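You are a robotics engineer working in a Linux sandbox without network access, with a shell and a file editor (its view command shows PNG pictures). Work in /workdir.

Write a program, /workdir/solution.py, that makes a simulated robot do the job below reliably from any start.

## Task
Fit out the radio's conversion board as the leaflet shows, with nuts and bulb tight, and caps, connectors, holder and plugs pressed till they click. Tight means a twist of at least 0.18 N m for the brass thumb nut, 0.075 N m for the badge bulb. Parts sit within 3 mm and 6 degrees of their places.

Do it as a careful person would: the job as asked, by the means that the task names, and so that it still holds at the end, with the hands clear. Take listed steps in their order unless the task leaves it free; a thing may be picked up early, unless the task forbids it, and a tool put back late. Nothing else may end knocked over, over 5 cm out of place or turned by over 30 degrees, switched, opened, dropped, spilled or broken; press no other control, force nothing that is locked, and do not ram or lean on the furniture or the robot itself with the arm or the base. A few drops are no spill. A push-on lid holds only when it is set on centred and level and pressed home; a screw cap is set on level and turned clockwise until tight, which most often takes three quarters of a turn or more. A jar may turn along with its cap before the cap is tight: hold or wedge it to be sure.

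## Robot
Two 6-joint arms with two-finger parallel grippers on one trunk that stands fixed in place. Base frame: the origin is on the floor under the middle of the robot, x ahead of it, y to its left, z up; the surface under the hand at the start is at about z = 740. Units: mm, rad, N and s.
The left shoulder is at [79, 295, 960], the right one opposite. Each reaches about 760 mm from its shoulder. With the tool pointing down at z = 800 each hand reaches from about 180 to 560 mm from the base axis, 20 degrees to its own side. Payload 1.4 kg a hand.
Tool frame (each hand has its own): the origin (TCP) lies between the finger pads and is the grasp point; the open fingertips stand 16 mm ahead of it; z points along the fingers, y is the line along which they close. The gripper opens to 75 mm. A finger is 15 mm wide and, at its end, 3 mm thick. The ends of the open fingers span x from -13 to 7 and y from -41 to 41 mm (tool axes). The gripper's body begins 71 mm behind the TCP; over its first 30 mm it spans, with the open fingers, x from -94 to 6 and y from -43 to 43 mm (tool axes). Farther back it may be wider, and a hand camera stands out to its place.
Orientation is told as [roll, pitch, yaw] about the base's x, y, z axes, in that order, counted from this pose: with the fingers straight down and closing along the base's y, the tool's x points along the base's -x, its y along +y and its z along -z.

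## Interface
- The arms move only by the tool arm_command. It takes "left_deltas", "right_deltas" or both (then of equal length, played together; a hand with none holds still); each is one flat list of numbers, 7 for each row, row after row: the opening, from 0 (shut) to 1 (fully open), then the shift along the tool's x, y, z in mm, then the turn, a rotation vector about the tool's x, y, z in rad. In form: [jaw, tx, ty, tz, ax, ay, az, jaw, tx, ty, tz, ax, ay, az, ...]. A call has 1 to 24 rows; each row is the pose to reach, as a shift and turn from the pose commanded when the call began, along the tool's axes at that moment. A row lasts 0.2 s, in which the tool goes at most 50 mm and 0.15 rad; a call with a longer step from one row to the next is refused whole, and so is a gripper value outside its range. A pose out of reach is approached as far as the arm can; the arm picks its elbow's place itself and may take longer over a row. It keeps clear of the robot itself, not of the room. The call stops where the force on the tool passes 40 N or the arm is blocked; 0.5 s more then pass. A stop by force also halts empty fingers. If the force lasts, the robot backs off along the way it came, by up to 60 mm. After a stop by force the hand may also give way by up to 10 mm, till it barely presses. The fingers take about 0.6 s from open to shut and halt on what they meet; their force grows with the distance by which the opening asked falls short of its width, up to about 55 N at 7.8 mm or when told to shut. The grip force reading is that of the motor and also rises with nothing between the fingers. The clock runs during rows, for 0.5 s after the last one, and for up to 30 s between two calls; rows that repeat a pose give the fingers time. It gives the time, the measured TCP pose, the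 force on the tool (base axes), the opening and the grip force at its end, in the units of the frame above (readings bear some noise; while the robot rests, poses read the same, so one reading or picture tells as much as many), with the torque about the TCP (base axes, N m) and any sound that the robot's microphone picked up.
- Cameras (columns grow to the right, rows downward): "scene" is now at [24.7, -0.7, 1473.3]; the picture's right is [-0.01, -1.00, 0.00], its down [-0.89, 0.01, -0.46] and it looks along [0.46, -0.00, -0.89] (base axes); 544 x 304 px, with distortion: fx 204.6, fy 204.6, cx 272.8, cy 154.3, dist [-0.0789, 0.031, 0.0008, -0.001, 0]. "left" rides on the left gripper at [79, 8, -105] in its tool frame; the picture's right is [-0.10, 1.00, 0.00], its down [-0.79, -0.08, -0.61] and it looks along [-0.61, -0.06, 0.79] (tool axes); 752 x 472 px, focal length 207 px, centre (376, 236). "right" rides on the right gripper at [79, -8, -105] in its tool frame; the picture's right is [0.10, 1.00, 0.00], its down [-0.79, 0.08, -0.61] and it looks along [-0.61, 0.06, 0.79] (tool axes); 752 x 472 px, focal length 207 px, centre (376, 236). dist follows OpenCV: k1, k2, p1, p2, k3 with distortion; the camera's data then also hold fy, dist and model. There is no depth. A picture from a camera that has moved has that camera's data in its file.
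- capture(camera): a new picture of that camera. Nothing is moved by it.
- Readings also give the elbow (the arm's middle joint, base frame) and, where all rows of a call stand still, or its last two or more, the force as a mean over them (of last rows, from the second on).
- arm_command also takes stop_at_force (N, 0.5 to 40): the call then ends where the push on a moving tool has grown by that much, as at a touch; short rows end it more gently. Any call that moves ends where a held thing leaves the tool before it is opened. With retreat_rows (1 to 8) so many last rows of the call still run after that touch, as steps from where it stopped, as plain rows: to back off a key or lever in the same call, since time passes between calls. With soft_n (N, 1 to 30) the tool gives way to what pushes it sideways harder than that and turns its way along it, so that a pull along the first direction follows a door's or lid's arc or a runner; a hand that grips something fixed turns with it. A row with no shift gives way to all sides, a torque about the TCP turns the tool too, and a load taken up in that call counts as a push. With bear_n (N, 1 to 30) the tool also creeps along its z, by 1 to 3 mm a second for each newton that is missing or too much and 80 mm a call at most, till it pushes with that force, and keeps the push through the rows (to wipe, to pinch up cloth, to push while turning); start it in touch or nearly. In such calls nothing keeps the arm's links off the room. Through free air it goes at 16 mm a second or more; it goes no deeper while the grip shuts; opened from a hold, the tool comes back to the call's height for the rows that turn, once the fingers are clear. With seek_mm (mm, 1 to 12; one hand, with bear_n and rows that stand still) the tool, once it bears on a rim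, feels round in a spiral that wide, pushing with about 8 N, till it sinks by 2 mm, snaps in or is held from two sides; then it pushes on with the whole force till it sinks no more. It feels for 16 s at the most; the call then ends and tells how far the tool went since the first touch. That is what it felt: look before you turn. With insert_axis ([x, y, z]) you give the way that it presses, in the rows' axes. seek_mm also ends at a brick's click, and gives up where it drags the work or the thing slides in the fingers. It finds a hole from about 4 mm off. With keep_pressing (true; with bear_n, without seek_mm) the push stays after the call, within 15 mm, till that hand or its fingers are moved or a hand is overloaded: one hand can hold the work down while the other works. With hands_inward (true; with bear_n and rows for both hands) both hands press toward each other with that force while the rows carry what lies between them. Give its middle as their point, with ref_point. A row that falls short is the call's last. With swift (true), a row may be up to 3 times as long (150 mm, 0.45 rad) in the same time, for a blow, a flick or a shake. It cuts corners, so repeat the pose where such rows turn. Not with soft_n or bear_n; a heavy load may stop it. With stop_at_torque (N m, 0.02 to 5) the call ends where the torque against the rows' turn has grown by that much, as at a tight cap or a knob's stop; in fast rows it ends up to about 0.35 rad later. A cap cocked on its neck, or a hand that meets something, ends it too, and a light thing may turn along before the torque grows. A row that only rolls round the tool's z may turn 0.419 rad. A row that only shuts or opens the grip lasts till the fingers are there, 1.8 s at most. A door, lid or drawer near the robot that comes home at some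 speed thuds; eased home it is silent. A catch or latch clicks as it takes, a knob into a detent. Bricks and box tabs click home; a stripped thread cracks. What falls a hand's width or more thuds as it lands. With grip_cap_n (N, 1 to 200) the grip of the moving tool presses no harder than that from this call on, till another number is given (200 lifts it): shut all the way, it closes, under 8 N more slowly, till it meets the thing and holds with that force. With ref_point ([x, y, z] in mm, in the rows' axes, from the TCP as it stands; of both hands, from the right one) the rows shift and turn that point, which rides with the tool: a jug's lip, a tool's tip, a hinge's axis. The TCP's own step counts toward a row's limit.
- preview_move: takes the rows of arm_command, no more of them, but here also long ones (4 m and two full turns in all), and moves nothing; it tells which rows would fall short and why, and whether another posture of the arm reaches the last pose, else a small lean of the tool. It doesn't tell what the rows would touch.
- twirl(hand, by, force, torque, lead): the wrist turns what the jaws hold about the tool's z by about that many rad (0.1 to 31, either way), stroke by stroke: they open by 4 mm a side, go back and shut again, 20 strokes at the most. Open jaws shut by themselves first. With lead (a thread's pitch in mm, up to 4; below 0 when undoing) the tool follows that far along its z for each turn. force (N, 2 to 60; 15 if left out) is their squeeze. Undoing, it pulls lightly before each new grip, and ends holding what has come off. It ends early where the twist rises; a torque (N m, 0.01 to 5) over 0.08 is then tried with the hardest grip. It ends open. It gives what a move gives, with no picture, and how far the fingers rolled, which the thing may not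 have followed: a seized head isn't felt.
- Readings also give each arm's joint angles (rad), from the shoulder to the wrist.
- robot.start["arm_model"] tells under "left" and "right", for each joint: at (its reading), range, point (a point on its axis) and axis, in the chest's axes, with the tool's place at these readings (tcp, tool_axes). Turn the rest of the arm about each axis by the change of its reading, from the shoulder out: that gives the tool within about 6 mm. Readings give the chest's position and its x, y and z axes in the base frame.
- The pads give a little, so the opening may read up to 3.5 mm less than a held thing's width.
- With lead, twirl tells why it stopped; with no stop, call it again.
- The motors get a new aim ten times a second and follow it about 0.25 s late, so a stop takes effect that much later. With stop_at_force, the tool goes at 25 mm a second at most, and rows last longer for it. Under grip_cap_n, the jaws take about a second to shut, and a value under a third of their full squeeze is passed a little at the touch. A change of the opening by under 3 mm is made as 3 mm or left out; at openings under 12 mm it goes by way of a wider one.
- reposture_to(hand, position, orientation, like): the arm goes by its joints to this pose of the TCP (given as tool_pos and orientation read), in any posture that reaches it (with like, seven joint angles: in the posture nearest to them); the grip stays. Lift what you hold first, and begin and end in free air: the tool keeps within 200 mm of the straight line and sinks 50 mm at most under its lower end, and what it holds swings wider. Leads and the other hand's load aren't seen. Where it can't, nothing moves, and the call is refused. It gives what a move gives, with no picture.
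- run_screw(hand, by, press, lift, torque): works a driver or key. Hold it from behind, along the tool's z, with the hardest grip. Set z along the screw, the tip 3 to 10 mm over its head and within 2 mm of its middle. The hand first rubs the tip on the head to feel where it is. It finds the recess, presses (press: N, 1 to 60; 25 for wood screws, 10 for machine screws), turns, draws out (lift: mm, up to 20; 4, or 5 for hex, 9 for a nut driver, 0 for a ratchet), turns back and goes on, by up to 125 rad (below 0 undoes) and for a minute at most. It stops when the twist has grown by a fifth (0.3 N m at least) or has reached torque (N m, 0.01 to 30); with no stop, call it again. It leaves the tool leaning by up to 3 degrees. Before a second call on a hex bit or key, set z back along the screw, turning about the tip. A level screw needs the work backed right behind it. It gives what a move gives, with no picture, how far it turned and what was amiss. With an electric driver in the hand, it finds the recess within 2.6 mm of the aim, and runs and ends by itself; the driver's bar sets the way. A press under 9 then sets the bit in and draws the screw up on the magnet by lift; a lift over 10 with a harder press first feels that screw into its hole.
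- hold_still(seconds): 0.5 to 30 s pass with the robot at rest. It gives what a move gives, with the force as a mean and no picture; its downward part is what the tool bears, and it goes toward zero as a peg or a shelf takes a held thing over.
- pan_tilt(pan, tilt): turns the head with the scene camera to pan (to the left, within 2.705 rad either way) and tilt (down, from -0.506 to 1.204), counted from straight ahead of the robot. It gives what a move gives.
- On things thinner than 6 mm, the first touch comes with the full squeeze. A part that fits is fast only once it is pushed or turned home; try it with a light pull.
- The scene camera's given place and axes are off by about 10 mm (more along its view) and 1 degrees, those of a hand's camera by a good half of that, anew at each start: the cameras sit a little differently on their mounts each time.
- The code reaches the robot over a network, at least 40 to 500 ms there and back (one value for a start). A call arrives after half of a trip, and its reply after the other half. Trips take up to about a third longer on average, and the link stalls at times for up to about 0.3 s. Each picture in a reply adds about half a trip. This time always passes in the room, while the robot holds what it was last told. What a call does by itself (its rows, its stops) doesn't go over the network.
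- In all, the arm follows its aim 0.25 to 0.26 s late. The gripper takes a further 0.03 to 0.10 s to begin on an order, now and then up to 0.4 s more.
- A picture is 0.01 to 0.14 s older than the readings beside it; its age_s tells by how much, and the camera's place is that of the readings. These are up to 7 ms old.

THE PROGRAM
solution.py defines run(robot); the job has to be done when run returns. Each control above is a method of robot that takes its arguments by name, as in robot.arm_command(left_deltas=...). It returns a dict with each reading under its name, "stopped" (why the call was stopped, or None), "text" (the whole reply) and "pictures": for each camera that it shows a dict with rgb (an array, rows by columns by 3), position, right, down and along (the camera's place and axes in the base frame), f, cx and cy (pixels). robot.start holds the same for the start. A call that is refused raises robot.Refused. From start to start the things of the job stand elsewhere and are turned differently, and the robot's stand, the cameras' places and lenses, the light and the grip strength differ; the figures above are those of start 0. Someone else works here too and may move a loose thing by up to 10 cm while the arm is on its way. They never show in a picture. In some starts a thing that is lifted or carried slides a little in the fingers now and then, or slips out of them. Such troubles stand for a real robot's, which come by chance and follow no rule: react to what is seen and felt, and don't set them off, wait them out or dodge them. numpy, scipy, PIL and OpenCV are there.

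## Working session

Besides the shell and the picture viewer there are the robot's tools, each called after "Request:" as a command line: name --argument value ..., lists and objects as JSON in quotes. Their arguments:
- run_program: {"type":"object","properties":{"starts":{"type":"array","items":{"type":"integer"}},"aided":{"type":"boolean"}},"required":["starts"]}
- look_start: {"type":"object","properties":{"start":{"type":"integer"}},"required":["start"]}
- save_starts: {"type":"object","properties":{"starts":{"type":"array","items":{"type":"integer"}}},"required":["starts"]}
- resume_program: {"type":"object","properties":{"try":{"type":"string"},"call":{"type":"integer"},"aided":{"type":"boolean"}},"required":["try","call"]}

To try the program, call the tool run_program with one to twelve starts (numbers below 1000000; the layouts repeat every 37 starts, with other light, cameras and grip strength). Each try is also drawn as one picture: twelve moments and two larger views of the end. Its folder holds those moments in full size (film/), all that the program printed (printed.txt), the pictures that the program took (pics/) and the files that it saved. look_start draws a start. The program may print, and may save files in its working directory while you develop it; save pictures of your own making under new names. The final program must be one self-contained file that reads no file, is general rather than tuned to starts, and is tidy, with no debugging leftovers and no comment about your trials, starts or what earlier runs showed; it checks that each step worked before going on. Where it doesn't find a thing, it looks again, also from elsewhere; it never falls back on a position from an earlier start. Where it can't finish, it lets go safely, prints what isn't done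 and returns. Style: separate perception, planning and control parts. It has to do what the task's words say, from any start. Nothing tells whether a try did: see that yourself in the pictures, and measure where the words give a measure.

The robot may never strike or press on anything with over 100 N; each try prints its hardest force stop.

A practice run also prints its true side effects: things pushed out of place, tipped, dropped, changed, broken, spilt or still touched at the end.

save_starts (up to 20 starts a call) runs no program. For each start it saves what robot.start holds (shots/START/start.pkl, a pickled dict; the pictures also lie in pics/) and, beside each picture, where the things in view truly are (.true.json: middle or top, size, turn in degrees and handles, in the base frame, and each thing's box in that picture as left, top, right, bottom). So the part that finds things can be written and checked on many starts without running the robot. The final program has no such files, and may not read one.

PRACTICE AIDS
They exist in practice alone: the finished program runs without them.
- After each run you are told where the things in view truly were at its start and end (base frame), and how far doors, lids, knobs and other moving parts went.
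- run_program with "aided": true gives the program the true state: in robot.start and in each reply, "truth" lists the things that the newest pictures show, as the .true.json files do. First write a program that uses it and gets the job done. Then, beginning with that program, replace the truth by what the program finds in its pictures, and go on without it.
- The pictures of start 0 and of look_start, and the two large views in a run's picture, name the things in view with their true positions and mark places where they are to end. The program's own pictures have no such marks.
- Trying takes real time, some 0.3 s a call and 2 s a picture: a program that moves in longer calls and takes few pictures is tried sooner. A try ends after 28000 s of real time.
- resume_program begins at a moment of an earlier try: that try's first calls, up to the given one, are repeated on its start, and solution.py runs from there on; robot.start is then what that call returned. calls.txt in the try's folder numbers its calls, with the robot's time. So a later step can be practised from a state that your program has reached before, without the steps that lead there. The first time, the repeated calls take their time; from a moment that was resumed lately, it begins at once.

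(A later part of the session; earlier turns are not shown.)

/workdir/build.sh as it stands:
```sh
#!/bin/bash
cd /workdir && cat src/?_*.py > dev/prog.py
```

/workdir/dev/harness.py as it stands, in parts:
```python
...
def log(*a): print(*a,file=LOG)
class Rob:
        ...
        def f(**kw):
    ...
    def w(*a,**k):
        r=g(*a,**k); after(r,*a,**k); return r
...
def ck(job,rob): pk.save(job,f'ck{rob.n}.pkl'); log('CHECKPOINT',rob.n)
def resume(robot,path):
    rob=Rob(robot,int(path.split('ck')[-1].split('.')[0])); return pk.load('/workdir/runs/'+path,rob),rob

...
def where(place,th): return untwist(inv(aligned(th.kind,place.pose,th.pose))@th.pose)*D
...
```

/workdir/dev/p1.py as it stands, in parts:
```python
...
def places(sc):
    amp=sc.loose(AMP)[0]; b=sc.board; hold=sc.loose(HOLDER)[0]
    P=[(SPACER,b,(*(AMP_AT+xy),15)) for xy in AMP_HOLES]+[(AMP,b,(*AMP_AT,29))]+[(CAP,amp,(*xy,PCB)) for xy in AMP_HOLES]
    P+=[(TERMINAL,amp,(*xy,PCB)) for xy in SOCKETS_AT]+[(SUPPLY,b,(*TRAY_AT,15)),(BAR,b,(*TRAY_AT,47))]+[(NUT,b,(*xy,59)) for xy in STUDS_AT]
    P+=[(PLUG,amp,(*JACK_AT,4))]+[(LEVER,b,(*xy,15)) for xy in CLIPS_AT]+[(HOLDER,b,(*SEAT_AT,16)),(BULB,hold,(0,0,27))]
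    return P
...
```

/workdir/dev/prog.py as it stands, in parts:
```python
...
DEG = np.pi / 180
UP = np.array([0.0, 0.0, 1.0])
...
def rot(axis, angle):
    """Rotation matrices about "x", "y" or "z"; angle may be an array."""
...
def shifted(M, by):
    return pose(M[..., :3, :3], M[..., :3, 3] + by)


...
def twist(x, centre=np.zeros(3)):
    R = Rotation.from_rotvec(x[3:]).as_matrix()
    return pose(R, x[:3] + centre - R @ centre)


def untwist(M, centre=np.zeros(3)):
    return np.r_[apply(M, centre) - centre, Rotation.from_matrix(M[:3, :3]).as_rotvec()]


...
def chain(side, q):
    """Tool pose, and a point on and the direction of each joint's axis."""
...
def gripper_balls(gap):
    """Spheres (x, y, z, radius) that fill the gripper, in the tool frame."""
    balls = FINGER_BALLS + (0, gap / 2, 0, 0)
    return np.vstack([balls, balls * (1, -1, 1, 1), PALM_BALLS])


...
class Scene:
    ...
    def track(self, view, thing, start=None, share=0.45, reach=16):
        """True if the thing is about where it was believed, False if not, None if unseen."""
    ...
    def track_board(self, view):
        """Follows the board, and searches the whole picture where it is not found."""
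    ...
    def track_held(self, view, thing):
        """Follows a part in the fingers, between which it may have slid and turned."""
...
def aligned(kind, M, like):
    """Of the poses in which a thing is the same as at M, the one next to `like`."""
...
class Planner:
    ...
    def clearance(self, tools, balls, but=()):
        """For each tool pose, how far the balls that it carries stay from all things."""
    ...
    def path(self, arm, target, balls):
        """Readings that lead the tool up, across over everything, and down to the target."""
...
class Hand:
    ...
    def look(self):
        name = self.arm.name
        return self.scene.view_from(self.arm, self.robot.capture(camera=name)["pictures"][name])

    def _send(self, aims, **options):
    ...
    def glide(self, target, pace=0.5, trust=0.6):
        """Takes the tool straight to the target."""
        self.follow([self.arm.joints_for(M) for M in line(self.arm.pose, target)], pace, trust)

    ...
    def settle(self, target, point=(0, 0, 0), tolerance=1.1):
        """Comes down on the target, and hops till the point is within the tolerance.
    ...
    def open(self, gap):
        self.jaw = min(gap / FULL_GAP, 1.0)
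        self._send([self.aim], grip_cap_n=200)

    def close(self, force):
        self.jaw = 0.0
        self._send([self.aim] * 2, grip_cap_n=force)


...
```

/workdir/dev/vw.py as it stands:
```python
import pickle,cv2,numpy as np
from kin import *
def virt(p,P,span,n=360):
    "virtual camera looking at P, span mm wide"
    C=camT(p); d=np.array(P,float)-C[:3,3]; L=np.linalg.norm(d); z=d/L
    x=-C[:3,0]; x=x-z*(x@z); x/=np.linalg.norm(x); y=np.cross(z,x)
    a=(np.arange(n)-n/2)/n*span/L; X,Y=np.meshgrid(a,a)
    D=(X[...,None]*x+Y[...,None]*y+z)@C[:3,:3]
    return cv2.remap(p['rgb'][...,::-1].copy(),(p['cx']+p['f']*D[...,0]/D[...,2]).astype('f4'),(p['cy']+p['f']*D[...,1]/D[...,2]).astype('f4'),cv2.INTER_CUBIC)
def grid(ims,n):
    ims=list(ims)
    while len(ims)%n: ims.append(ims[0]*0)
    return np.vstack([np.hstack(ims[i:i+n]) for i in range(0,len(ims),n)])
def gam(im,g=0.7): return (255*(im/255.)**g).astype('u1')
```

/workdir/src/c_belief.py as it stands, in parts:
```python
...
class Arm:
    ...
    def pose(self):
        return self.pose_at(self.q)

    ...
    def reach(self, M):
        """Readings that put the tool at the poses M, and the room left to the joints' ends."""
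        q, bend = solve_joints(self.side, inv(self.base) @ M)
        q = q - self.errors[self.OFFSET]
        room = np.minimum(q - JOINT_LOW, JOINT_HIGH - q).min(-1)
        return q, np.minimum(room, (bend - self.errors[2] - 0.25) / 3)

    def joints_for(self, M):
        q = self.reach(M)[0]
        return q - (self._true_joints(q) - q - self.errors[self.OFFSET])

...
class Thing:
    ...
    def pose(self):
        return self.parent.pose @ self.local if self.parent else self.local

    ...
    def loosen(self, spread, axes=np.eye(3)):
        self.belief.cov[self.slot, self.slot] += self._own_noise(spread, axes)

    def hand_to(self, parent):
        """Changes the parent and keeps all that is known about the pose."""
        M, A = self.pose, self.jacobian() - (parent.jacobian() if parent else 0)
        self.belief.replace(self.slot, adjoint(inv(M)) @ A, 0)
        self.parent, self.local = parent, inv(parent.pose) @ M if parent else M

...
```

```bash
cd /workdir && cat src/f_planning.py; cat dev/pk.py dev/sv.py; ls runs | tail -20
```

```text
# ======================================================================================
# Planning
# ======================================================================================

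class Trouble(Exception):
    """A step did not go as planned; it may be tried again."""


YAWS, TILTS = np.arange(24) * 15 * DEG, np.arange(-60, 71, 5) * DEG
PICK_PLAY, RELEASE_PLAY = 14.0, 7.0     # by how much the fingers open wider than the part


@dataclass
class Grasps:
    """All ways to hold a kind: the tool's pose in the part's frame, width and cost."""
    tool: np.ndarray
    width: np.ndarray
    cost: np.ndarray


@cache
def grasps_of(kind):
    found = []
    for grip in kind.grips:
        balls = gripper_balls(grip.width + RELEASE_PLAY)
        for depth in np.arange(grip.depth, 14.1, 2)[:3]:
            for yaw in (np.array([0, 180]) + 90 * (grip.axis == "x")) * DEG:
                R = tool_axes(yaw, np.arange(-180, 180, 5) * DEG)
                tools = pose(R, grip.point - depth * R[:, :, 2])
                room = np.min([s.distance(apply(tools, balls[:, :3])) - balls[:, 3]
                               for s in kind.solids if s.bulky], axis=(0, 2))
                cost = 0.04 * (depth - grip.depth) + 0.005 * abs(grip.point[0])
                found += [(tool, grip.width, cost) for tool in tools[room > 1]]
    return Grasps(*map(np.array, zip(*found)))


def spins(kind, M):
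    """The poses in which a thing is the same as at M."""
    turns = kind.turns or (len(YAWS) if abs(M[2, 2]) > 0.7 else 1)
    return M @ pose(rot("z", np.arange(turns) * 2 * np.pi / turns))


def aligned(kind, M, like):
    """Of the poses in which a thing is the same as at M, the one next to `like`."""
    R = M[:3, :3].T @ like[:3, :3]
    spin = np.arctan2(R[1, 0] - R[0, 1], R[0, 0] + R[1, 1])
    if kind.turns:
        spin = np.round(spin * kind.turns / (2 * np.pi)) * 2 * np.pi / kind.turns
    return M @ pose(rot("z", spin))


def tilt_of(R):
    return np.arctan2(-R[..., 2, 0], -R[..., 2, 2])


def lowest(tools, balls):
    return (tools[..., 2, :3] @ balls[:, :3].T - balls[:, 3]).min(-1) + tools[..., 2, 3]


def line(A, B, step=12.0):
    """Poses on the straight way from A to B, without A."""
    move = untwist(B @ inv(A), A[:3, 3])
    n = int(max(norm(move[:3]), 200 * norm(move[3:])) / step) + 1
    return np.array([twist(move * (i + 1) / n, A[:3, 3]) @ A for i in range(n)])


@dataclass
class Leg:
    """One pick and place; `start` and `end` are poses of the part, `grasp` the tool's in it."""
    arm: Arm
    grasp: np.ndarray
    width: float
    start: np.ndarray
    end: np.ndarray
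    final: bool
    cost: float


class Planner:
    """Finds grasps, regrasps, viewpoints and paths in a scene."""
    FAR = 20.0      # clearances are not told apart beyond this

    def __init__(self, scene):
        self.scene = scene
        self.dice = np.random.default_rng(0)

    # ---- what the arms can do

    def clearance(self, tools, balls, but=()):
        """For each tool pose, how far the balls that it carries stay from all things."""
        centres = apply(tools, balls[:, :3])
        room = np.minimum((TRUNK.distance(centres) - balls[:, 3]).min(1), self.FAR)
        near = np.nonzero(centres[..., 2] - balls[:, 3] < TABLE + 105 + self.FAR)
        tall = np.nonzero(centres[..., 0] > self.scene.leaflet.pose[0, 3] - 80)
        for thing in self.scene.things:
            if thing in but or isinstance(thing.parent, Arm):
                continue
            which, ball = tall if thing.kind is LEAFLET else near
            points, radii = centres[which, ball], balls[ball, 3]
            close = (abs(points - thing.middle).max(1) < thing.kind.radius + radii + self.FAR)
            points, radii, which = apply(inv(thing.pose), points[close]), radii[close], which[close]
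            for solid in thing.kind.solids:
                close = np.maximum(solid.low - points, points - solid.high).max(1) < radii + self.FAR
                if solid.bulky and close.any():
                    np.minimum.at(room, which[close], solid.distance(points[close]) - radii[close])
        return room

    def costs(self, tools, gap, lift=0.0, but=(), margin=1.5, floor=TABLE + 1.0):
        """How awkward each tool pose is for either arm; infinite where it cannot be taken."""
        balls = gripper_balls(gap)
        room = np.array([np.minimum(arm.reach(tools)[1], arm.reach(shifted(tools, lift * UP))[1])
                         for arm in self.scene.arms.values()])
        usable = (room.max(0) > 0.04) & (lowest(tools, balls) > floor)
        free = np.zeros(len(tools))
        free[usable] = self.clearance(tools[usable], balls, but)
        cost = 0.4 * np.exp(-np.maximum(room, 0) / 0.1) + 0.6 * np.exp(-np.maximum(free - margin, 0) / 2.5)
        return np.where((room > 0.04) & (free > margin), cost, np.inf)

    # ---- getting a part from where it lies to its place

    def _holds(self, thing, poses, play, lift, tilt_cost):
        """For each arm and grasp the least cost over some poses of the part, and which has it."""
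        grasps = grasps_of(thing.kind)
        tools = poses[:, None] @ grasps.tool
        cost = np.full((2,) + tools.shape[:2], np.inf)
        level = (abs(tools[..., 2, 1]) < 0.2) & (abs(tilt_of(tools)) < TILTS[-1])
        for width in set(grasps.width):
            some = level & (grasps.width == width)
            cost[:, some] = self.costs(tools[some], width + play, lift, but=[thing])
        cost += tilt_cost * (tilt_of(tools) / (45 * DEG)) ** 2
        return cost.min(1), cost.argmin(1)

    def free_spots(self, thing):
        """Places on the bare mat with room for the thing, spread over the bench."""
        scene = self.scene
        bare = scene.mat.copy()
        points = np.dstack([scene.CELLS, np.full(bare.shape, TABLE)])
        for other in scene.things:
            local = apply(inv(other.pose), points + (other.middle[2] - TABLE) * UP)
            bare &= np.maximum(other.kind.low - local, local - other.kind.high).max(-1) > 3
        bare &= abs(scene.CELLS[..., 1] - scene.board.pose[1, 3]) < 440
        room = ndimage.distance_transform_edt(np.pad(bare, 1))[1:-1, 1:-1] * scene.CELL
        spots = []
        while room.max() > thing.kind.radius + 14:
            spots.append(scene.CELLS[np.unravel_index(room.argmax(), room.shape)])
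            room[norm(scene.CELLS - spots[-1], axis=-1) < 50] = 0
        return np.reshape(spots, (-1, 2))

    @staticmethod
    def _layings(kind):
        """Axes in which a part may be let go on the mat, with the rest that it then takes."""
        rests = [R for R in kind.rests if R is kind.rests[0] or R is UPRIGHT]
        layings = [(R, k, 0.0) for k, R in enumerate(rests)]
        for lean in np.arange(5 * DEG, kind.self_righting + 0.01, 5 * DEG) * (len(rests) - 1):
            layings += [(rot(grip.axis, way * lean), 1, 0.5 * (lean / kind.self_righting) ** 2)
                        for grip in kind.grips for way in (1, -1) if lean]
        return len(rests), *map(np.array, zip(*layings))

    def _stopovers(self, thing, spots, axes):
        """The cost of holding the part on the mat, by arm, spot, laying, yaw and grasp."""
        kind, grasps = thing.kind, grasps_of(thing.kind)
        tools = kind.resting(axes, (0, 0))[:, None] @ grasps.tool
        gap = grasps.width.max() + PICK_PLAY
        usable = ((abs(tools[..., 2, 1]) < 0.01) & (abs(tilt_of(tools)) < 61 * DEG)
                  & (lowest(tools, gripper_balls(gap)) > TABLE + 1))
        height = np.median(tools[usable][:, 2, 3])
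        grid = pose(tool_axes(YAWS[:, None], TILTS), np.c_[spots, np.full(len(spots), height)][:, None, None])
        table = self.costs(grid.reshape(-1, 4, 4), gap, 30, [thing], margin=3 + kind.radius / 4, floor=0)
        table = table.reshape((2,) + grid.shape[:3]).astype("f4") + 0.1 * TILTS.astype("f4") ** 2
        yaw = np.round(np.arctan2(-tools[..., 0, 1], tools[..., 1, 1]) / YAWS[1]).astype(int)
        tilt = abs(tilt_of(tools)[..., None] - TILTS).argmin(-1)
        cost = table[:, :, (yaw[:, None] + np.arange(len(YAWS))[:, None]) % len(YAWS), tilt[:, None]]
        return cost + np.where(usable, 0, np.inf).astype("f4")[:, None]

    def next_leg(self, thing, goal, spots, doubt=0.0):
        """The first leg of the cheapest way to the goal, over regrasps at the spots if need be.
        `doubt` blurs the costs, so that a way which failed is not taken again and again."""
        kind, grasps = thing.kind, grasps_of(thing.kind)
        starts, goals = spins(kind, squared(thing)), spins(kind, goal)
        pick, start = self._holds(thing, starts, PICK_PLAY, 30, 0.1)
        put, end = self._holds(thing, goals, RELEASE_PLAY, kind.entry + 12, kind.tilt_cost)
        own = 1 + grasps.cost + doubt * self.dice.random(pick.shape)
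        onward = put
        if (pick + own + put).min() > 2.3 and len(spots):
            rests, axes, settles, risk = self._layings(kind)
            stop = self._stopovers(thing, spots, axes)
            for _ in range(3):
                value = (stop[:, :, :rests] + (own + onward).astype("f4")[:, None, None, None]).min((0, 4))
                if not kind.turns:
                    upright = axes[:rests, 2, 2] > 0.9
                    value[:, upright] = value[:, upright].min(-1, keepdims=True)
                via = stop + (value[:, settles] + risk[:, None]).astype("f4")[..., None]
                onward = np.minimum(put, via.min((1, 2, 3)))
        total = pick + own + onward
        a, g = np.unravel_index(total.argmin(), total.shape)
        if np.isinf(total[a, g]):
            raise Trouble(f"no way to take the {kind.name} to its place")
        final = put[a, g] <= onward[a, g]
        if final:
            there = goals[end[a, g]]
        else:
            spot, laying, yaw = np.unravel_index(via[a, ..., g].argmin(), via.shape[1:4])
            there = kind.resting(rot("z", YAWS[yaw]) @ axes[laying], spots[spot])
        return Leg(list(self.scene.arms.values())[a], grasps.tool[g], grasps.width[g],
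                   starts[start[a, g]], there, final, total[a, g])

    # ---- looking and travelling

    def viewpoint(self, point, distance, arm=None, sight=-UP, doubt=0.0):
        """An arm and a tool pose from which its camera sees the point along about `sight`."""
        rays = unit(np.array([(x, 0, 1) for x in (-0.3, -0.1, 0.12)]))
        R = tool_axes(YAWS[:, None], np.arange(-20, 51, 10) * DEG).reshape(-1, 1, 3, 3)
        reaches = np.array([1, 1.15, 1.35, 1.7, 2.2])[:, None, None]
        looks = (R @ rays[..., None])[..., 0] + 0 * reaches[..., None]
        tools = pose(R, point - looks * distance * reaches[..., None] - R @ CAMERA_AT).reshape(-1, 4, 4)
        cost = self.costs(tools, FULL_GAP, margin=12, floor=TABLE + 25)
        cost += (1.5 * np.log(reaches) + 1.5 * (1 - looks @ sight) + 0.15 * (rays[:, 0] + 0.3)).ravel()
        cost += doubt * self.dice.random(cost.shape)
        for row, other in zip(cost, self.scene.arms.values()):
            row += 0.06 * norm(other.reach(tools)[0] - other.q, axis=1) + (np.inf if arm not in (None, other) else 0)
        bodies = [t.body for t in self.scene.things if norm(t.middle - point) > 5]
        for index in np.argsort(cost, axis=None)[:200]:
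            a, k = np.unravel_index(index, cost.shape)
            if np.isinf(cost[a, k]):
                break
            eye = apply(tools[k], CAMERA_AT)
            if cast(eye, unit(point - eye)[None], bodies)[0][0] > norm(point - eye) - 12:
                return list(self.scene.arms.values())[a], tools[k]
        raise Trouble("no viewpoint")

    def _raised(self, arm, M, balls, level):
        """M lifted till all balls are over the level, and drawn into reach if need be."""
        top = shifted(M, max(level - lowest(M, balls), 0) * UP)
        inward = unit((shoulder(arm.side) - M[:3, 3]) * (1, 1, 0))
        for by in (0, 10, 20, 35, 50, 70, -15, -30, -60):
            if arm.reach(shifted(top, by * inward))[1] > 0.01:
                return shifted(top, by * inward)
        return None

    def path(self, arm, target, balls):
        """Readings that lead the tool up, across over everything, and down to the target."""
        here = arm.pose
        for level in TABLE + np.array([45, 75, 110, 150, 200, 260]):
            tops = [self._raised(arm, M, balls, level) for M in (here, target)]
            if any(top is None for top in tops):
                continue
            q0, q1 = (arm.joints_for(top) for top in tops)
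            across = np.linspace(q0, q1, int(abs(q1 - q0).max() / 0.03) + 2)[1:]
            tools = np.array([arm.pose_at(q) for q in across])
            ends = self.clearance(np.array([here, target]), balls).min()
            if (lowest(tools, balls).min() > TABLE + 40
                    and self.clearance(tools, balls).min() > (14 if level < TABLE + 150 else min(ends, 8) - 1)):
                up, down = line(here, tops[0]), line(tops[1], target)
                return [*map(arm.joints_for, up), *across, *map(arm.joints_for, down)]
        raise Trouble("no free path")


def squared(thing):
    """The pose of a thing with its small errors of lean taken out."""
    M = settled(thing.kind, thing.pose)
    return shifted(M, thing.middle - apply(M, thing.kind.middle))


import pickle,prog
KN={v.name:v for v in vars(prog).values() if isinstance(v,prog.Kind)}
class P(pickle.Pickler):
    def persistent_id(s,o): return o.name if isinstance(o,prog.Kind) else '#robot' if getattr(type(o),'IS_ROBOT',0) else None
def save(o,f):
    with open(f,'wb') as h: P(h).dump(o)
def load(f,robot=None):
    class U(pickle.Unpickler):
        def persistent_load(s,n): return robot if n=='#robot' else KN[n]
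    return U(open(f,'rb')).load()
"""sv.py RUN n n n ... [span] : crops round the TCP, plain and with the believed edges"""
import sys,pickle,glob
from prog import *
from vw import grid,gam
import pk
def load(run,n):
    d=glob.glob(f'/workdir/runs/{run}*')[0]; s=pickle.load(open(f'{d}/st/{n}.pkl','rb')); im=cv2.imread(f'{d}/st/{n}.jpg')
    v=View.__new__(View); v.camera,v.dist,v.f,v.centre,v.size=s['cam'],None,s['f'],s['c'],np.array(im.shape[1::-1]); v.log=log_colour(im[...,::-1]); return s,im,v
def panel(run,n,span=44,size=330,at=None,dots=True):
    s,im,v=load(run,n); bodies=[(pk.KN[k].solids,M) for k,M,h in s['things']]; g=gripper_bodies(s['tool'],s['gap'])
    c=v.project(apply(s['tool'],(0,0,12)) if at is None else at); z=size/(2*span)
    A=np.array([[-z,0,size/2+z*(c[0]-.5)],[0,-z,size/2+z*(c[1]-.5)]]); a=gam(cv2.warpAffine(im,A,(size,size),flags=cv2.INTER_CUBIC),.7); b=a.copy(); al=bodies+g
    for i in range(len(al)):
        e=Edges.__new__(Edges); e.view=v; P,_=e._visible_points([al[i]]+al[:i]+al[i+1:])
        if len(P):
            for p in (v.project(P)-.5)@A[:,:2].T+A[:,2]: cv2.circle(b,tuple(np.round(p*16).astype(int).tolist()),18,(0,255,255) if i>=len(bodies) else (0,0,255) if s['things'][i][2] else (0,255,0),-1,cv2.LINE_AA,4)
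    cv2.putText(a,str(n),(4,16),0,.55,(255,255,255),1); return np.vstack([a,b]) if dots else a
if __name__=='__main__':
    a=sys.argv[2:]; span=[float(x[1:]) for x in a if x[0]=='s'] or [44]; ns=[x for x in a if x.isdigit()]
    cv2.imwrite('/workdir/v/a.png',grid([panel(sys.argv[1],n,span[0],dots='p' not in a) for n in ns],4))
009_start14
009_start17
009_start18
009_start3
009_start4
009_start6
009_start9
010_start0
010_start1
010_start3
011_start0
012_start0
013_start0
014_start0
015_start0
016_start0
016_start1
017_start0
017_start37
017_start74
```

```bash
cd /workdir && tail -22 runs/017_start37/log.txt | cut -c1-220; echo; tail -14 runs/017_start74/log.txt | cut -c1-220; ls runs/017_start37 runs/017_start74 | head -60; tail -3 runs/017_start37/calls.txt | cut -c1-200
```

```text
78 116s l follow<settle<pick 4 [411.2 281.  755.8] F [ 0.  -0.1  2.6] M [ 0.02  0.06 -0.02] gap 40.0 0.1
      miss [-0.46 -0.25  0.22 -0.09  0.25  0.06]
79 118s l close<pick<bring 2 [411.  280.6 755.9] F [-0.31  0.1   1.89] M [ 0.01  0.04 -0.01] gap 24.9 32.7
80 120s l follow<glide<pick 3 [410.3 280.  778.6] F [-0.1  0.9 -2.3] M [ 0.   -0.08  0.  ] gap 24.9 33.2
      miss [ 0.56  0.11  2.29  0.04 -0.04  0.  ]
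81 capture {'camera': 'left'} pick<bring<<module>
      track thumb nut True (58, 0.75, 1.8, array([-0.61,  0.81, -0.19,  0.57,  1.16,  0.02]))
82 122s l follow<travel<hover 10 [559.5 133.5 846.5] F [-6.5  0.7 -0.9] M [-0.05  0.03 -0.03] gap 24.9 32.9
      miss [ 2.41 -0.84 -3.37  0.15 -0.43  0.48]
83 capture {'camera': 'left'} hover<<module><_run_code
      track board True (316, 0.58, 7.6, array([ 0.84,  0.45,  0.15,  0.02, -0.07,  0.28]))
      track thumb nut True (62, 0.74, 1.2, array([-1.59,  0.18,  1.01, -0.5 , -0.24,  0.01]))
84 124s l follow<glide<hover 4 [562.7 133.  834.6] F [-2.3  1.3  1.5] M [-0.02  0.08 -0.06] gap 24.9 33.2
      miss [ 0.03  0.21 -0.38  0.05 -0.05  0.01]
85 capture {'camera': 'left'} hover<<module><_run_code
      track board True (317, 0.54, 1.7, array([-0.3 , -0.63, -0.11,  0.02, -0.  ,  0.02]))
      track thumb nut True (64, 0.61, 1.0, array([-1.61,  0.18,  0.91, -0.34,  0.01,  0.  ]))
86 126s l follow<settle<hover 4 [563.9 132.8 834.4] F [-2.3  0.6  1.1] M [ 0.    0.06 -0.05] gap 24.9 33.0
      miss [-1.07  0.03 -0.46  0.18  0.03 -0.09]
87 127s l follow<settle<hover 4 [563.  132.5 833.7] F [ 2.2 -0.3 -0.2] M [ 0.03  0.04 -0.06] gap 24.9 33.3
      miss [-0.18  0.38  0.25  0.17 -0.13 -0.05]
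CHECKPOINT 87

      track board True (757, 0.75, 12.7, array([-0.18,  0.31,  1.27,  0.51, -0.01,  0.08]))
      track lamp holder None None
      track bulb True (56, 0.8, 2.4, array([-0.25, -0.17, -1.82,  0.26, -0.12,  0.  ]))
142 253s l follow<glide<hover 4 [522.1  -6.9 841.7] F [-3.8  5.4  0.4] M [-0.05 -0.01  0.04] gap 20.6 16.3
      miss [ 1.21  0.5   0.45  0.27 -0.22  0.18]
143 capture {'camera': 'left'} hover<<module><_run_code
      track board True (781, 0.74, 12.6, array([-0.97, -1.14,  0.69,  0.3 ,  0.09, -0.1 ]))
      track lamp holder None None
      track bulb True (54, 1.0, 0.5, array([-0.06, -0.09, -0.28,  0.3 , -0.12,  0.  ]))
144 256s l follow<settle<hover 4 [522.3  -5.8 841.6] F [ 1.8 -1.7  0.3] M [-0.01  0.03  0.01] gap 20.6 16.0
      miss [ 0.94 -0.54  0.65  0.11 -0.09  0.12]
145 257s l follow<settle<hover 4 [522.4  -7.7 843.1] F [-4.5  6.2  0.8] M [0.02 0.02 0.  ] gap 20.6 16.7
      miss [ 0.22  0.27 -0.84  0.02 -0.13  0.19]
CHECKPOINT 145
runs/017_start37:
calls.txt
ck30.pkl
ck47.pkl
ck51.pkl
ck67.pkl
ck72.pkl
ck87.pkl
film
film.png
log.txt
pics
printed.txt
solution.py
st

runs/017_start74:
calls.txt
ck103.pkl
ck117.pkl
ck129.pkl
ck145.pkl
ck30.pkl
ck43.pkl
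ck56.pkl
ck90.pkl
film
film.png
log.txt
pics
printed.txt
solution.py
st
85 124.0 s capture
86 125.5 s arm_command
87 126.9 s arm_command
```

```bash
cd /workdir && cat > solution.py <<'EOF'
import sys; sys.path.insert(0,'/workdir/dev')
from harness import *
def turned(M,a,c): return twist(np.r_[0,0,0,0,0,a],c)@M
def run(robot):
    nut='start37' in os.getcwd()
    job,rob=resume(robot,'017_start37/ck87.pkl' if nut else '017_start74/ck145.pkl'); f=job.fitter; sc=job.scene
    place=job.places[13 if nut else 19]; hand=[h for h in f.hands.values() if h.held][0]; th=hand.held; arm=hand.arm; e=th.kind.entry
    spin=inv(place.pose)@aligned(th.kind,place.pose,th.pose)
    def tool(h,a=0): return shifted(place.pose,h*UP)@spin@pose(rot('z',a))@inv(th.local)
    A=np.arange(-180,181,15)*DEG
    log('room',[(round(a/DEG),round(float(arm.reach(tool(5,a))[1]),2),round(float(job.planner.clearance(tool(0,a)[None],gripper_balls(arm.gap+8))[0]),1)) for a in A])
    for h in np.arange(e,e-13,-2.):
        hand.glide(tool(h),.15,0); w=where(place,th); log('   h',h,w)
        if w[2]>h+2.5: break
    v=hand.look(); sc.track_board(v); sc.track_held(v,th); log('  seen',where(place,th))
    ck(job,rob)
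    h=w[2]-2
    for a in (-10,-20,-30,-45):
        hand.glide(tool(h,a*DEG),.6,0); log('   a',a,where(place,th))
    v=hand.look(); sc.track_board(v); sc.track_held(v,th); log('  seen',where(place,th))
    hand.glide(tool(h+6,-45*DEG),.2,0); log('   pull',where(place,th))
    v=hand.look(); sc.track_board(v); sc.track_held(v,th); log('  seen',where(place,th))
EOF
./build.sh
```

```text
(no output)
```

Request:
resume_program --try "017_start37" --call 87

```text
start 37: the program ran to its end; ended at 142 s after 15 calls; force stops 0; side effects: cb nut1 is still touched; picture: runs/018_start37/film.png
truly, at the start (base frame, mm): conversion board middle [476.0, 76.0, 778.0], turned -93.0 degrees; red amplifier module middle [549.0, -168.0, 751.0], turned 16.0 degrees; white spacer middle [516.0, -88.0, 747.0], turned 147.0 degrees; white spacer middle [591.0, -93.0, 747.0], turned -108.0 degrees; white spacer middle [610.0, 142.0, 747.0], turned 158.0 degrees; white spacer middle [439.0, -207.0, 747.0], turned -79.0 degrees; black power supply middle [542.0, 311.0, 756.0], turned 31.0 degrees; wooden clamp bar middle [300.0, 186.0, 746.0], turned -160.0 degrees; black post cap middle [442.0, -302.0, 746.0], turned -131.0 degrees; black post cap middle [299.0, -71.0, 746.0], turned 76.0 degrees; black post cap middle [486.0, -254.0, 746.0], turned -111.0 degrees; black post cap middle [341.0, -93.0, 746.0], turned -155.0 degrees; green terminal block middle [288.0, -139.0, 746.0], turned 174.0 degrees; green terminal block middle [610.0, -39.0, 746.0], turned -128.0 degrees; brass thumb nut middle [308.0, 108.0, 747.0], turned 12.0 degrees; brass thumb nut middle [414.0, 280.0, 747.0], turned -105.0 degrees
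truly, at the end (base frame, mm): conversion board middle [476.0, 76.0, 778.0], turned -93.0 degrees; red amplifier module middle [549.0, -168.0, 751.0], turned 16.0 degrees; white spacer middle [516.0, -88.0, 747.0], turned 147.0 degrees; white spacer middle [591.0, -93.0, 747.0], turned -108.0 degrees; white spacer middle [610.0, 142.0, 747.0], turned 158.0 degrees; white spacer middle [439.0, -207.0, 747.0], turned -79.0 degrees; black power supply middle [532.0, 137.0, 771.0], turned -93.0 degrees; wooden clamp bar middle [531.0, 132.0, 793.0], turned -93.0 degrees; black post cap middle [442.0, -302.0, 746.0], turned -131.0 degrees; black post cap middle [486.0, -254.0, 746.0], turned -111.0 degrees; black post cap middle [341.0, -93.0, 746.0], turned -155.0 degrees; green terminal block middle [288.0, -139.0, 746.0], turned 174.0 degrees; green terminal block middle [610.0, -39.0, 746.0], turned -128.0 degrees; brass thumb nut middle [308.0, 108.0, 747.0], turned 12.0 degrees; brass thumb nut middle [565.0, 130.0, 812.0], turned -107.0 degrees; badge lamp holder middle [443.0, -150.0, 753.0], turned -11.0 degrees
```

```bash
cd /workdir && cut -c1-400 runs/018_start37/log.txt
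```

```text
room [(-180, -0.83, 5.3), (-165, -0.6, 4.9), (-150, -0.36, 3.3), (-135, -0.25, 1.6), (-120, -0.16, 1.3), (-105, -0.12, 1.2), (-90, 0.02, 1.2), (-75, 0.12, 1.2), (-60, 0.18, 1.2), (-45, 0.21, 2.1), (-30, 0.23, 3.5), (-15, 0.23, 4.9), (0, 0.23, 5.3), (15, 0.2, 4.7), (30, 0.16, 3.1), (45, 0.1, 1.5), (60, -0.03, 1.4), (75, -0.13, 1.4), (90, -0.18, 1.4), (105, -0.27, 1.4), (120, -0.43, 1.4), (135, -0.6
88 128s l follow<glide<<module> 2 [563.3 133.7 830.9] F [-0.4 -0.5  1.4] M [ 0.    0.04 -0.05] gap 24.9 33.1
   h 16.0 [ 0.12 -0.01 15.99 -0.18  0.   -0.  ]
89 129s l follow<glide<<module> 2 [563.8 133.7 828.7] F [ 1.1 -0.6  1.7] M [ 0.04  0.05 -0.02] gap 24.9 32.5
   h 14.0 [ 0.58 -0.12 13.79 -0.18 -0.    0.  ]
90 130s l follow<glide<<module> 2 [563.4 133.  827.9] F [1.  0.5 1.2] M [-0.02  0.08 -0.02] gap 24.9 33.2
   h 12.0 [ 0.45 -0.   13.   -0.18 -0.01 -0.  ]
91 131s l follow<glide<<module> 2 [563.6 133.2 826.1] F [0.4 0.6 1.6] M [ 0.01  0.08 -0.01] gap 24.9 33.4
   h 10.0 [ 0.51 -0.32 11.2  -0.28 -0.07 -0.  ]
92 132s l follow<glide<<module> 2 [564.1 133.  822.7] F [ 2.7 -1.   2.6] M [ 0.13  0.12 -0.03] gap 24.9 32.5
   h 8.0 [ 1.02 -0.44  7.8  -0.28 -0.07 -0.  ]
93 133s l follow<glide<<module> 2 [563.6 132.3 821.3] F [-0.3  0.   1.8] M [-0.03  0.05 -0.04] gap 24.9 33.0
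   h 6.0 [ 0.74 -0.42  6.39 -0.28 -0.01 -0.  ]
94 134s l follow<glide<<module> 2 [563.6 132.1 820.2] F [ 2.8 -1.1  4.2] M [-0.03  0.06 -0.03] gap 24.9 33.3
   h 4.0 [ 0.79 -0.39  5.3  -0.18 -0.01  0.  ]
95 capture {'camera': 'left'} <module><_run_code<_run_module_as_main
      track board True (316, 0.57, 5.2, array([-0.33, -0.08, -0.07, -0.02,  0.04,  0.2 ]))
      track thumb nut True (59, 0.63, 0.4, array([-0.87,  0.12,  0.58, -0.27, -0.1 , -0.  ]))
  seen [ 0.64  0.02  5.62 -0.27 -0.1  -0.  ]
CHECKPOINT 95
96 136s l follow<glide<<module> 4 [564.1 134.3 819.7] F [-5.  -0.5  4.7] M [ 0.1  -0.1   0.07] gap 24.9 32.8
   a -10 [ 0.93 -0.44  4.89 -0.14 -0.04 -0.  ]
97 137s l follow<glide<<module> 4 [563.9 134.5 820.2] F [-0.5 -0.5  4.7] M [ 0.07 -0.02  0.09] gap 24.9 33.2
   a -20 [0.94 0.01 5.13 0.01 0.01 0.  ]
98 138s l follow<glide<<module> 4 [563.3 134.5 820.6] F [-2.1  0.9  5. ] M [0.   0.18 0.05] gap 24.9 32.8
   a -30 [ 0.69 -0.11  5.25  0.12 -0.25  0.  ]
99 140s l follow<glide<<module> 5 [563.3 134.4 821. ] F [-6.3  0.9  2.3] M [-0.04  0.06  0.05] gap 24.9 32.9
   a -45 [ 1.11 -0.4   5.08  0.13 -0.21  0.  ]
100 capture {'camera': 'left'} <module><_run_code<_run_module_as_main
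      track board True (955, 0.64, 4.2, array([ 0.54, -0.24, -0.54,  0.06, -0.17, -0.02]))
      track thumb nut True (58, 0.68, 0.4, array([-0.34,  0.38,  0.25,  0.43,  0.79,  0.01]))
  seen [ 0.6  -0.05  5.4  -0.01  0.45 -0.  ]
101 142s l follow<glide<<module> 3 [563.5 135.2 822.5] F [ 4.6 -1.7 -3.1] M [-0.07  0.09  0.09] gap 24.9 32.7
   pull [ 0.2   0.09  6.63  0.06  0.55 -0.  ]
102 capture {'camera': 'left'} <module><_run_code<_run_module_as_main
      track board True (957, 0.65, 7.0, array([ 0.55, -0.07,  1.02, -0.05, -0.17,  0.05]))
      track thumb nut True (60, 0.63, 0.5, array([-0.58,  0.66,  0.43,  0.07,  0.5 ,  0.01]))
  seen [ 0.03  0.1   5.83 -0.07  0.87 -0.  ]
```

Request:
resume_program --try "017_start74" --call 145

```text
start 74: the program ran to its end; ended at 283 s after 14 calls; force stops 0; side effects: cb bulb is still touched; picture: runs/019_start74/film.png
truly, at the start (base frame, mm): conversion board middle [476.0, 76.0, 778.0], turned -93.0 degrees; red amplifier module middle [549.0, -168.0, 751.0], turned 16.0 degrees; white spacer middle [516.0, -88.0, 747.0], turned 147.0 degrees; white spacer middle [591.0, -93.0, 747.0], turned -108.0 degrees; white spacer middle [610.0, 142.0, 747.0], turned 158.0 degrees; white spacer middle [439.0, -207.0, 747.0], turned -79.0 degrees; black power supply middle [542.0, 311.0, 756.0], turned 31.0 degrees; wooden clamp bar middle [300.0, 186.0, 746.0], turned -160.0 degrees; black post cap middle [442.0, -302.0, 746.0], turned -131.0 degrees; black post cap middle [299.0, -71.0, 746.0], turned 76.0 degrees; black post cap middle [486.0, -254.0, 746.0], turned -111.0 degrees; black post cap middle [341.0, -93.0, 746.0], turned -155.0 degrees; green terminal block middle [288.0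, -139.0, 746.0], turned 174.0 degrees; green terminal block middle [610.0, -39.0, 746.0], turned -128.0 degrees; brass thumb nut middle [308.0, 108.0, 747.0], turned 12.0 degrees; brass thumb nut middle [414.0, 280.0, 747.0], turned -105.0 degrees
truly, at the end (base frame, mm): conversion board middle [474.0, 76.0, 778.0], turned -93.0 degrees; red amplifier module middle [549.0, -168.0, 751.0], turned 16.0 degrees; white spacer middle [516.0, -88.0, 747.0], turned 147.0 degrees; white spacer middle [591.0, -93.0, 747.0], turned -108.0 degrees; white spacer middle [610.0, 142.0, 747.0], turned 158.0 degrees; white spacer middle [439.0, -207.0, 747.0], turned -79.0 degrees; black power supply middle [542.0, 311.0, 756.0], turned 31.0 degrees; wooden clamp bar middle [300.0, 186.0, 746.0], turned -160.0 degrees; black post cap middle [442.0, -302.0, 746.0], turned -131.0 degrees; black post cap middle [486.0, -254.0, 746.0], turned -111.0 degrees; green terminal block middle [288.0, -139.0, 746.0], turned 174.0 degrees; green terminal block middle [610.0, -39.0, 746.0], turned -128.0 degrees; brass thumb nut middle [308.0, 108.0, 747.0], turned 12.0 degrees; brass thumb nut middle [414.0, 280.0, 747.0], turned -105.0 degrees; green lever connector middle [420.0, 35.0, 763.0], turned -94.0 degrees; green lever connector middle [416.0, -20.0, 765.0], turned 87.0 degrees
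```

```bash
cd /workdir && cut -c1-700 runs/019_start74/log.txt; cd dev; python sv.py 019 $(ls ../runs/019_start74/st | grep pkl | sed 's/.pkl//') s60
```

```text
room [(-180, -0.49, 10.5), (-165, -0.37, 10.5), (-150, -0.23, 10.5), (-135, -0.1, 10.5), (-120, 0.09, 10.5), (-105, -0.25, 10.5), (-90, -0.56, 10.5), (-75, -0.86, 10.5), (-60, -1.03, 10.5), (-45, -0.75, 10.5), (-30, -0.46, 10.5), (-15, -0.14, 10.5), (0, 0.19, 10.5), (15, -0.1, 10.5), (30, -0.24, 10.5), (45, -0.38, 10.5), (60, -0.5, 10.5), (75, -0.6, 10.5), (90, -0.68, 10.5), (105, -0.73, 10.5), (120, -0.74, 10.5), (135, -0.72, 10.5), (150, -0.68, 10.5), (165, -0.6, 10.5), (180, -0.49, 10.5)]
146 259s l follow<glide<<module> 2 [522.5  -6.2 839.1] F [-0.1 -1.5  0.7] M [-0.02  0.01  0.01] gap 20.6 16.4
   h 18.0 [ 0.27  0.54 17.88  0.15 -0.17 -0.  ]
147 260s l follow<glide<<module> 2 [522.7  -6.5 837.2] F [-4.9  5.4  2.7] M [-0.1   0.06  0.02] gap 20.6 16.5
   h 16.0 [ 0.56  0.41 15.99  0.22 -0.28  0.  ]
148 261s l follow<glide<<module> 2 [522.8  -6.3 836.8] F [-1.3 -0.8  2.5] M [-0.04  0.1   0.02] gap 20.6 16.8
   h 14.0 [ 1.15  0.73 15.62  0.23 -0.51  0.  ]
149 263s l follow<glide<<module> 2 [523.2  -5.4 836.4] F [-1.3 -1.9  3.7] M [-0.02  0.09 -0.02] gap 20.6 16.5
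   h 12.0 [ 1.51  1.1  15.26  0.25 -0.69  0.  ]
150 capture {'camera': 'left'} <module><_run_code<_run_module_as_main
      track board True (787, 0.75, 7.0, array([-0.28,  0.46,  0.43,  0.36,  0.11,  0.03]))
      track bulb True (54, 0.94, 0.1, array([-0.01, -0.01, -0.34, -0.04,  0.18, -0.  ]))
  seen [ 1.09 -0.79 15.2   0.34 -0.34  0.  ]
CHECKPOINT 150
151 265s l follow<glide<<module> 4 [522.5  -5.1 835. ] F [ 1.  -5.4  1.6] M [-0.04  0.13  0.01] gap 20.6 16.4
   a -10 [ 0.35  1.23 14.16  0.66 -1.07  0.  ]
152 266s l follow<glide<<module> 4 [521.9  -5.6 835.1] F [ 1.2 -1.3  0.9] M [ 0.02 -0.06  0.03] gap 20.6 16.4 left hand out of reach, approached as far as the arm can: row 2 (row 2: joint 6 at its end (1 is at the shoulder); short by 2.0 mm and 0.087 rad)
   a -20 [-0.11  1.27 14.24  0.73 -1.01  0.  ]
153 269s l follow<glide<<module> 8 [519.9  -7.4 832.2] F [ 2.8 -2.6 -1.2] M [ 0.01 -0.01  0.01] gap 20.6 16.7 left hand out of reach, approached as far as the arm can: row 6 (row 6: joint 6 at its end (1 is at the shoulder); short by 3.0 mm and 0.087 rad)
   a -30 [-0.84  1.79 11.38  1.15 -1.4  -0.  ]
154 272s l follow<glide<<module> 14 [518.9  -8.8 832.4] F [ 4.3 -4.8 -2.5] M [ 0.04 -0.08  0.04] gap 20.6 16.7 left hand out of reach, approached as far as the arm can: row 11 (row 11: joint 6 at its end (1 is at the shoulder); short by 2.0 mm and 0.105 rad)
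   a -45 [-1.98  1.08 11.63  1.55 -1.84 -0.  ]
155 capture {'camera': 'left'} <module><_run_code<_run_module_as_main
      track board True (781, 0.77, 6.2, array([-0.02, -0.6 ,  0.82,  0.25,  0.04, -0.04]))
      track bulb True (54, 0.82, 0.1, array([ 0.09,  0.01, -0.09,  0.13, -0.03,  0.  ]))
  seen [-1.83  0.21 11.15  1.72 -1.73 -0.  ]
156 277s l follow<glide<<module> 17 [520.5  -6.8 825.8] F [-1.6  1.6 -0.7] M [ 0.   -0.13 -0.12] gap 20.6 16.5 left hand out of reach, approached as far as the arm can: row 17 (row 17: the arm can't take that pose from this posture; short by 4.0 mm and 0.052 rad)
157 278s l follow<glide<<module> 17 [520.2  -6.5 826.4] F [-1.7  2.1 -0.3] M [ 0.05 -0.1  -0.13] gap 20.6 16.2 left hand out of reach, approached as far as the arm can: row 3 (row 3: the arm can't take that pose from this posture; short by 3.0 mm and 0.07 rad)
158 282s l follow<glide<<module> 16 [518.6  -5.4 826.5] F [ 5.2 -5.8 -3.8] M [-0.02 -0.13  0.09] gap 20.6 16.9
   pull [-4.98  1.79  5.16 -0.3   1.33  0.  ]
159 capture {'camera': 'left'} <module><_run_code<_run_module_as_main
      track board True (821, 0.72, 49.0, array([-1.56, -0.87,  1.76,  0.3 ,  0.13, -0.68]))
      track bulb True (54, 0.66, 1.0, array([-0.18, -0.12, -0.1 ,  0.51, -0.76,  0.02]))
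  seen [-2.8   0.56  4.31 -0.32  0.75 -0.  ]
```

View /workdir/v/a.png

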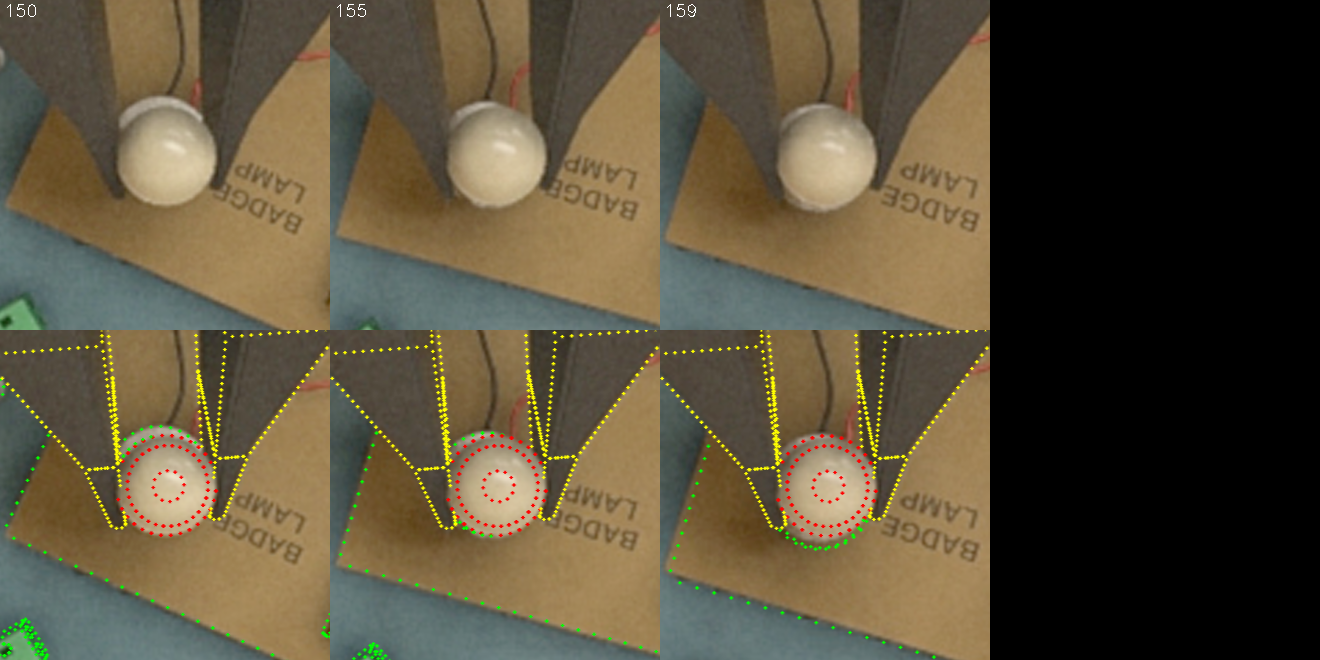

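```bash
cd /workdir && cat > solution.py <<'EOF'
import sys; sys.path.insert(0,'/workdir/dev')
from harness import *
def run(robot):
    job,rob=resume(robot,'017_start37/ck87.pkl'); f=job.fitter; sc=job.scene
    place=job.places[13]; hand=[h for h in f.hands.values() if h.held][0]; th=hand.held; arm=hand.arm; e=th.kind.entry
    spin=inv(place.pose)@aligned(th.kind,place.pose,th.pose); local=th.local.copy()
    def tool(h,a=0): return shifted(place.pose,h*UP)@spin@pose(rot('z',a))@inv(local)
    def at(): 
        M=inv(place.pose@spin)@arm.pose@local; return untwist(M)*D
    hand.glide(tool(10),.15,0); hand.glide(tool(4.5),.15,0); log(at())
    hand.held=None; th.hand_to(sc.board); h=5.0
    def turn(h,a0,a1,step,**o):
        A=np.linspace(a0,a1,int(abs(a1-a0)/step)+2)[1:]*DEG
        return hand._send([chain(arm.side,arm.joints_for(tool(h,a)))[0] for a in A],**o)
    a0=0
    for n in range(8):
        hand.open(26+9); turn(h,a0,30,7); 
        v=hand.look(); sc.track_board(v); th.loosen([.1,.1,1,0,0,0]); sc.track(v,th); log('  seen',where(place,th))
        hand.settle(tool(h,30*DEG),local[:3,3]); hand.close(40); log('closed',at())
        s=turn(h-.5,30,-70,5,stop_at_torque=.25); log('stroke',n,s,at()); a0=at()[5]
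        if s: break
    ck(job,rob)
    for a in range(2,30,3):
        turn(h-.5,a0-a+1,a0-a,5); log(a,at())
EOF
```

```text
(no output)
```

Request:
resume_program --try "017_start37" --call 87

```text
start 37: the program ran to its end; ended at 243 s after 63 calls; force stops 0; side effects: cb nut1 is still touched; picture: runs/020_start37/film.png
truly, at the start (base frame, mm): conversion board middle [476.0, 76.0, 778.0], turned -93.0 degrees; red amplifier module middle [549.0, -168.0, 751.0], turned 16.0 degrees; white spacer middle [516.0, -88.0, 747.0], turned 147.0 degrees; white spacer middle [591.0, -93.0, 747.0], turned -108.0 degrees; white spacer middle [610.0, 142.0, 747.0], turned 158.0 degrees; white spacer middle [439.0, -207.0, 747.0], turned -79.0 degrees; black power supply middle [542.0, 311.0, 756.0], turned 31.0 degrees; wooden clamp bar middle [300.0, 186.0, 746.0], turned -160.0 degrees; black post cap middle [442.0, -302.0, 746.0], turned -131.0 degrees; black post cap middle [299.0, -71.0, 746.0], turned 76.0 degrees; black post cap middle [486.0, -254.0, 746.0], turned -111.0 degrees; black post cap middle [341.0, -93.0, 746.0], turned -155.0 degrees; green terminal block middle [288.0, -139.0, 746.0], turned 174.0 degrees; green terminal block middle [610.0, -39.0, 746.0], turned -128.0 degrees; brass thumb nut middle [308.0, 108.0, 747.0], turned 12.0 degrees; brass thumb nut middle [414.0, 280.0, 747.0], turned -105.0 degrees
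truly, at the end (base frame, mm): conversion board middle [476.0, 76.0, 778.0], turned -93.0 degrees; red amplifier module middle [549.0, -168.0, 751.0], turned 16.0 degrees; white spacer middle [516.0, -88.0, 747.0], turned 147.0 degrees; white spacer middle [591.0, -93.0, 747.0], turned -108.0 degrees; white spacer middle [439.0, -207.0, 747.0], turned -79.0 degrees; black power supply middle [532.0, 137.0, 771.0], turned -93.0 degrees; wooden clamp bar middle [531.0, 133.0, 793.0], turned -93.0 degrees; black post cap middle [442.0, -302.0, 746.0], turned -131.0 degrees; black post cap middle [486.0, -254.0, 746.0], turned -111.0 degrees; green terminal block middle [288.0, -139.0, 746.0], turned 174.0 degrees; green terminal block middle [610.0, -39.0, 746.0], turned -128.0 degrees; brass thumb nut middle [308.0, 108.0, 747.0], turned 12.0 degrees; brass thumb nut middle [565.0, 130.0, 810.0], turned -162.0 degrees; green lever connector middle [653.0, 399.0, 747.0], turned 119.0 degrees; badge lamp holder middle [443.0, -150.0, 753.0], turned -11.0 degrees; badge bulb middle [384.0, 338.0, 750.0], turned 39.0 degrees
```

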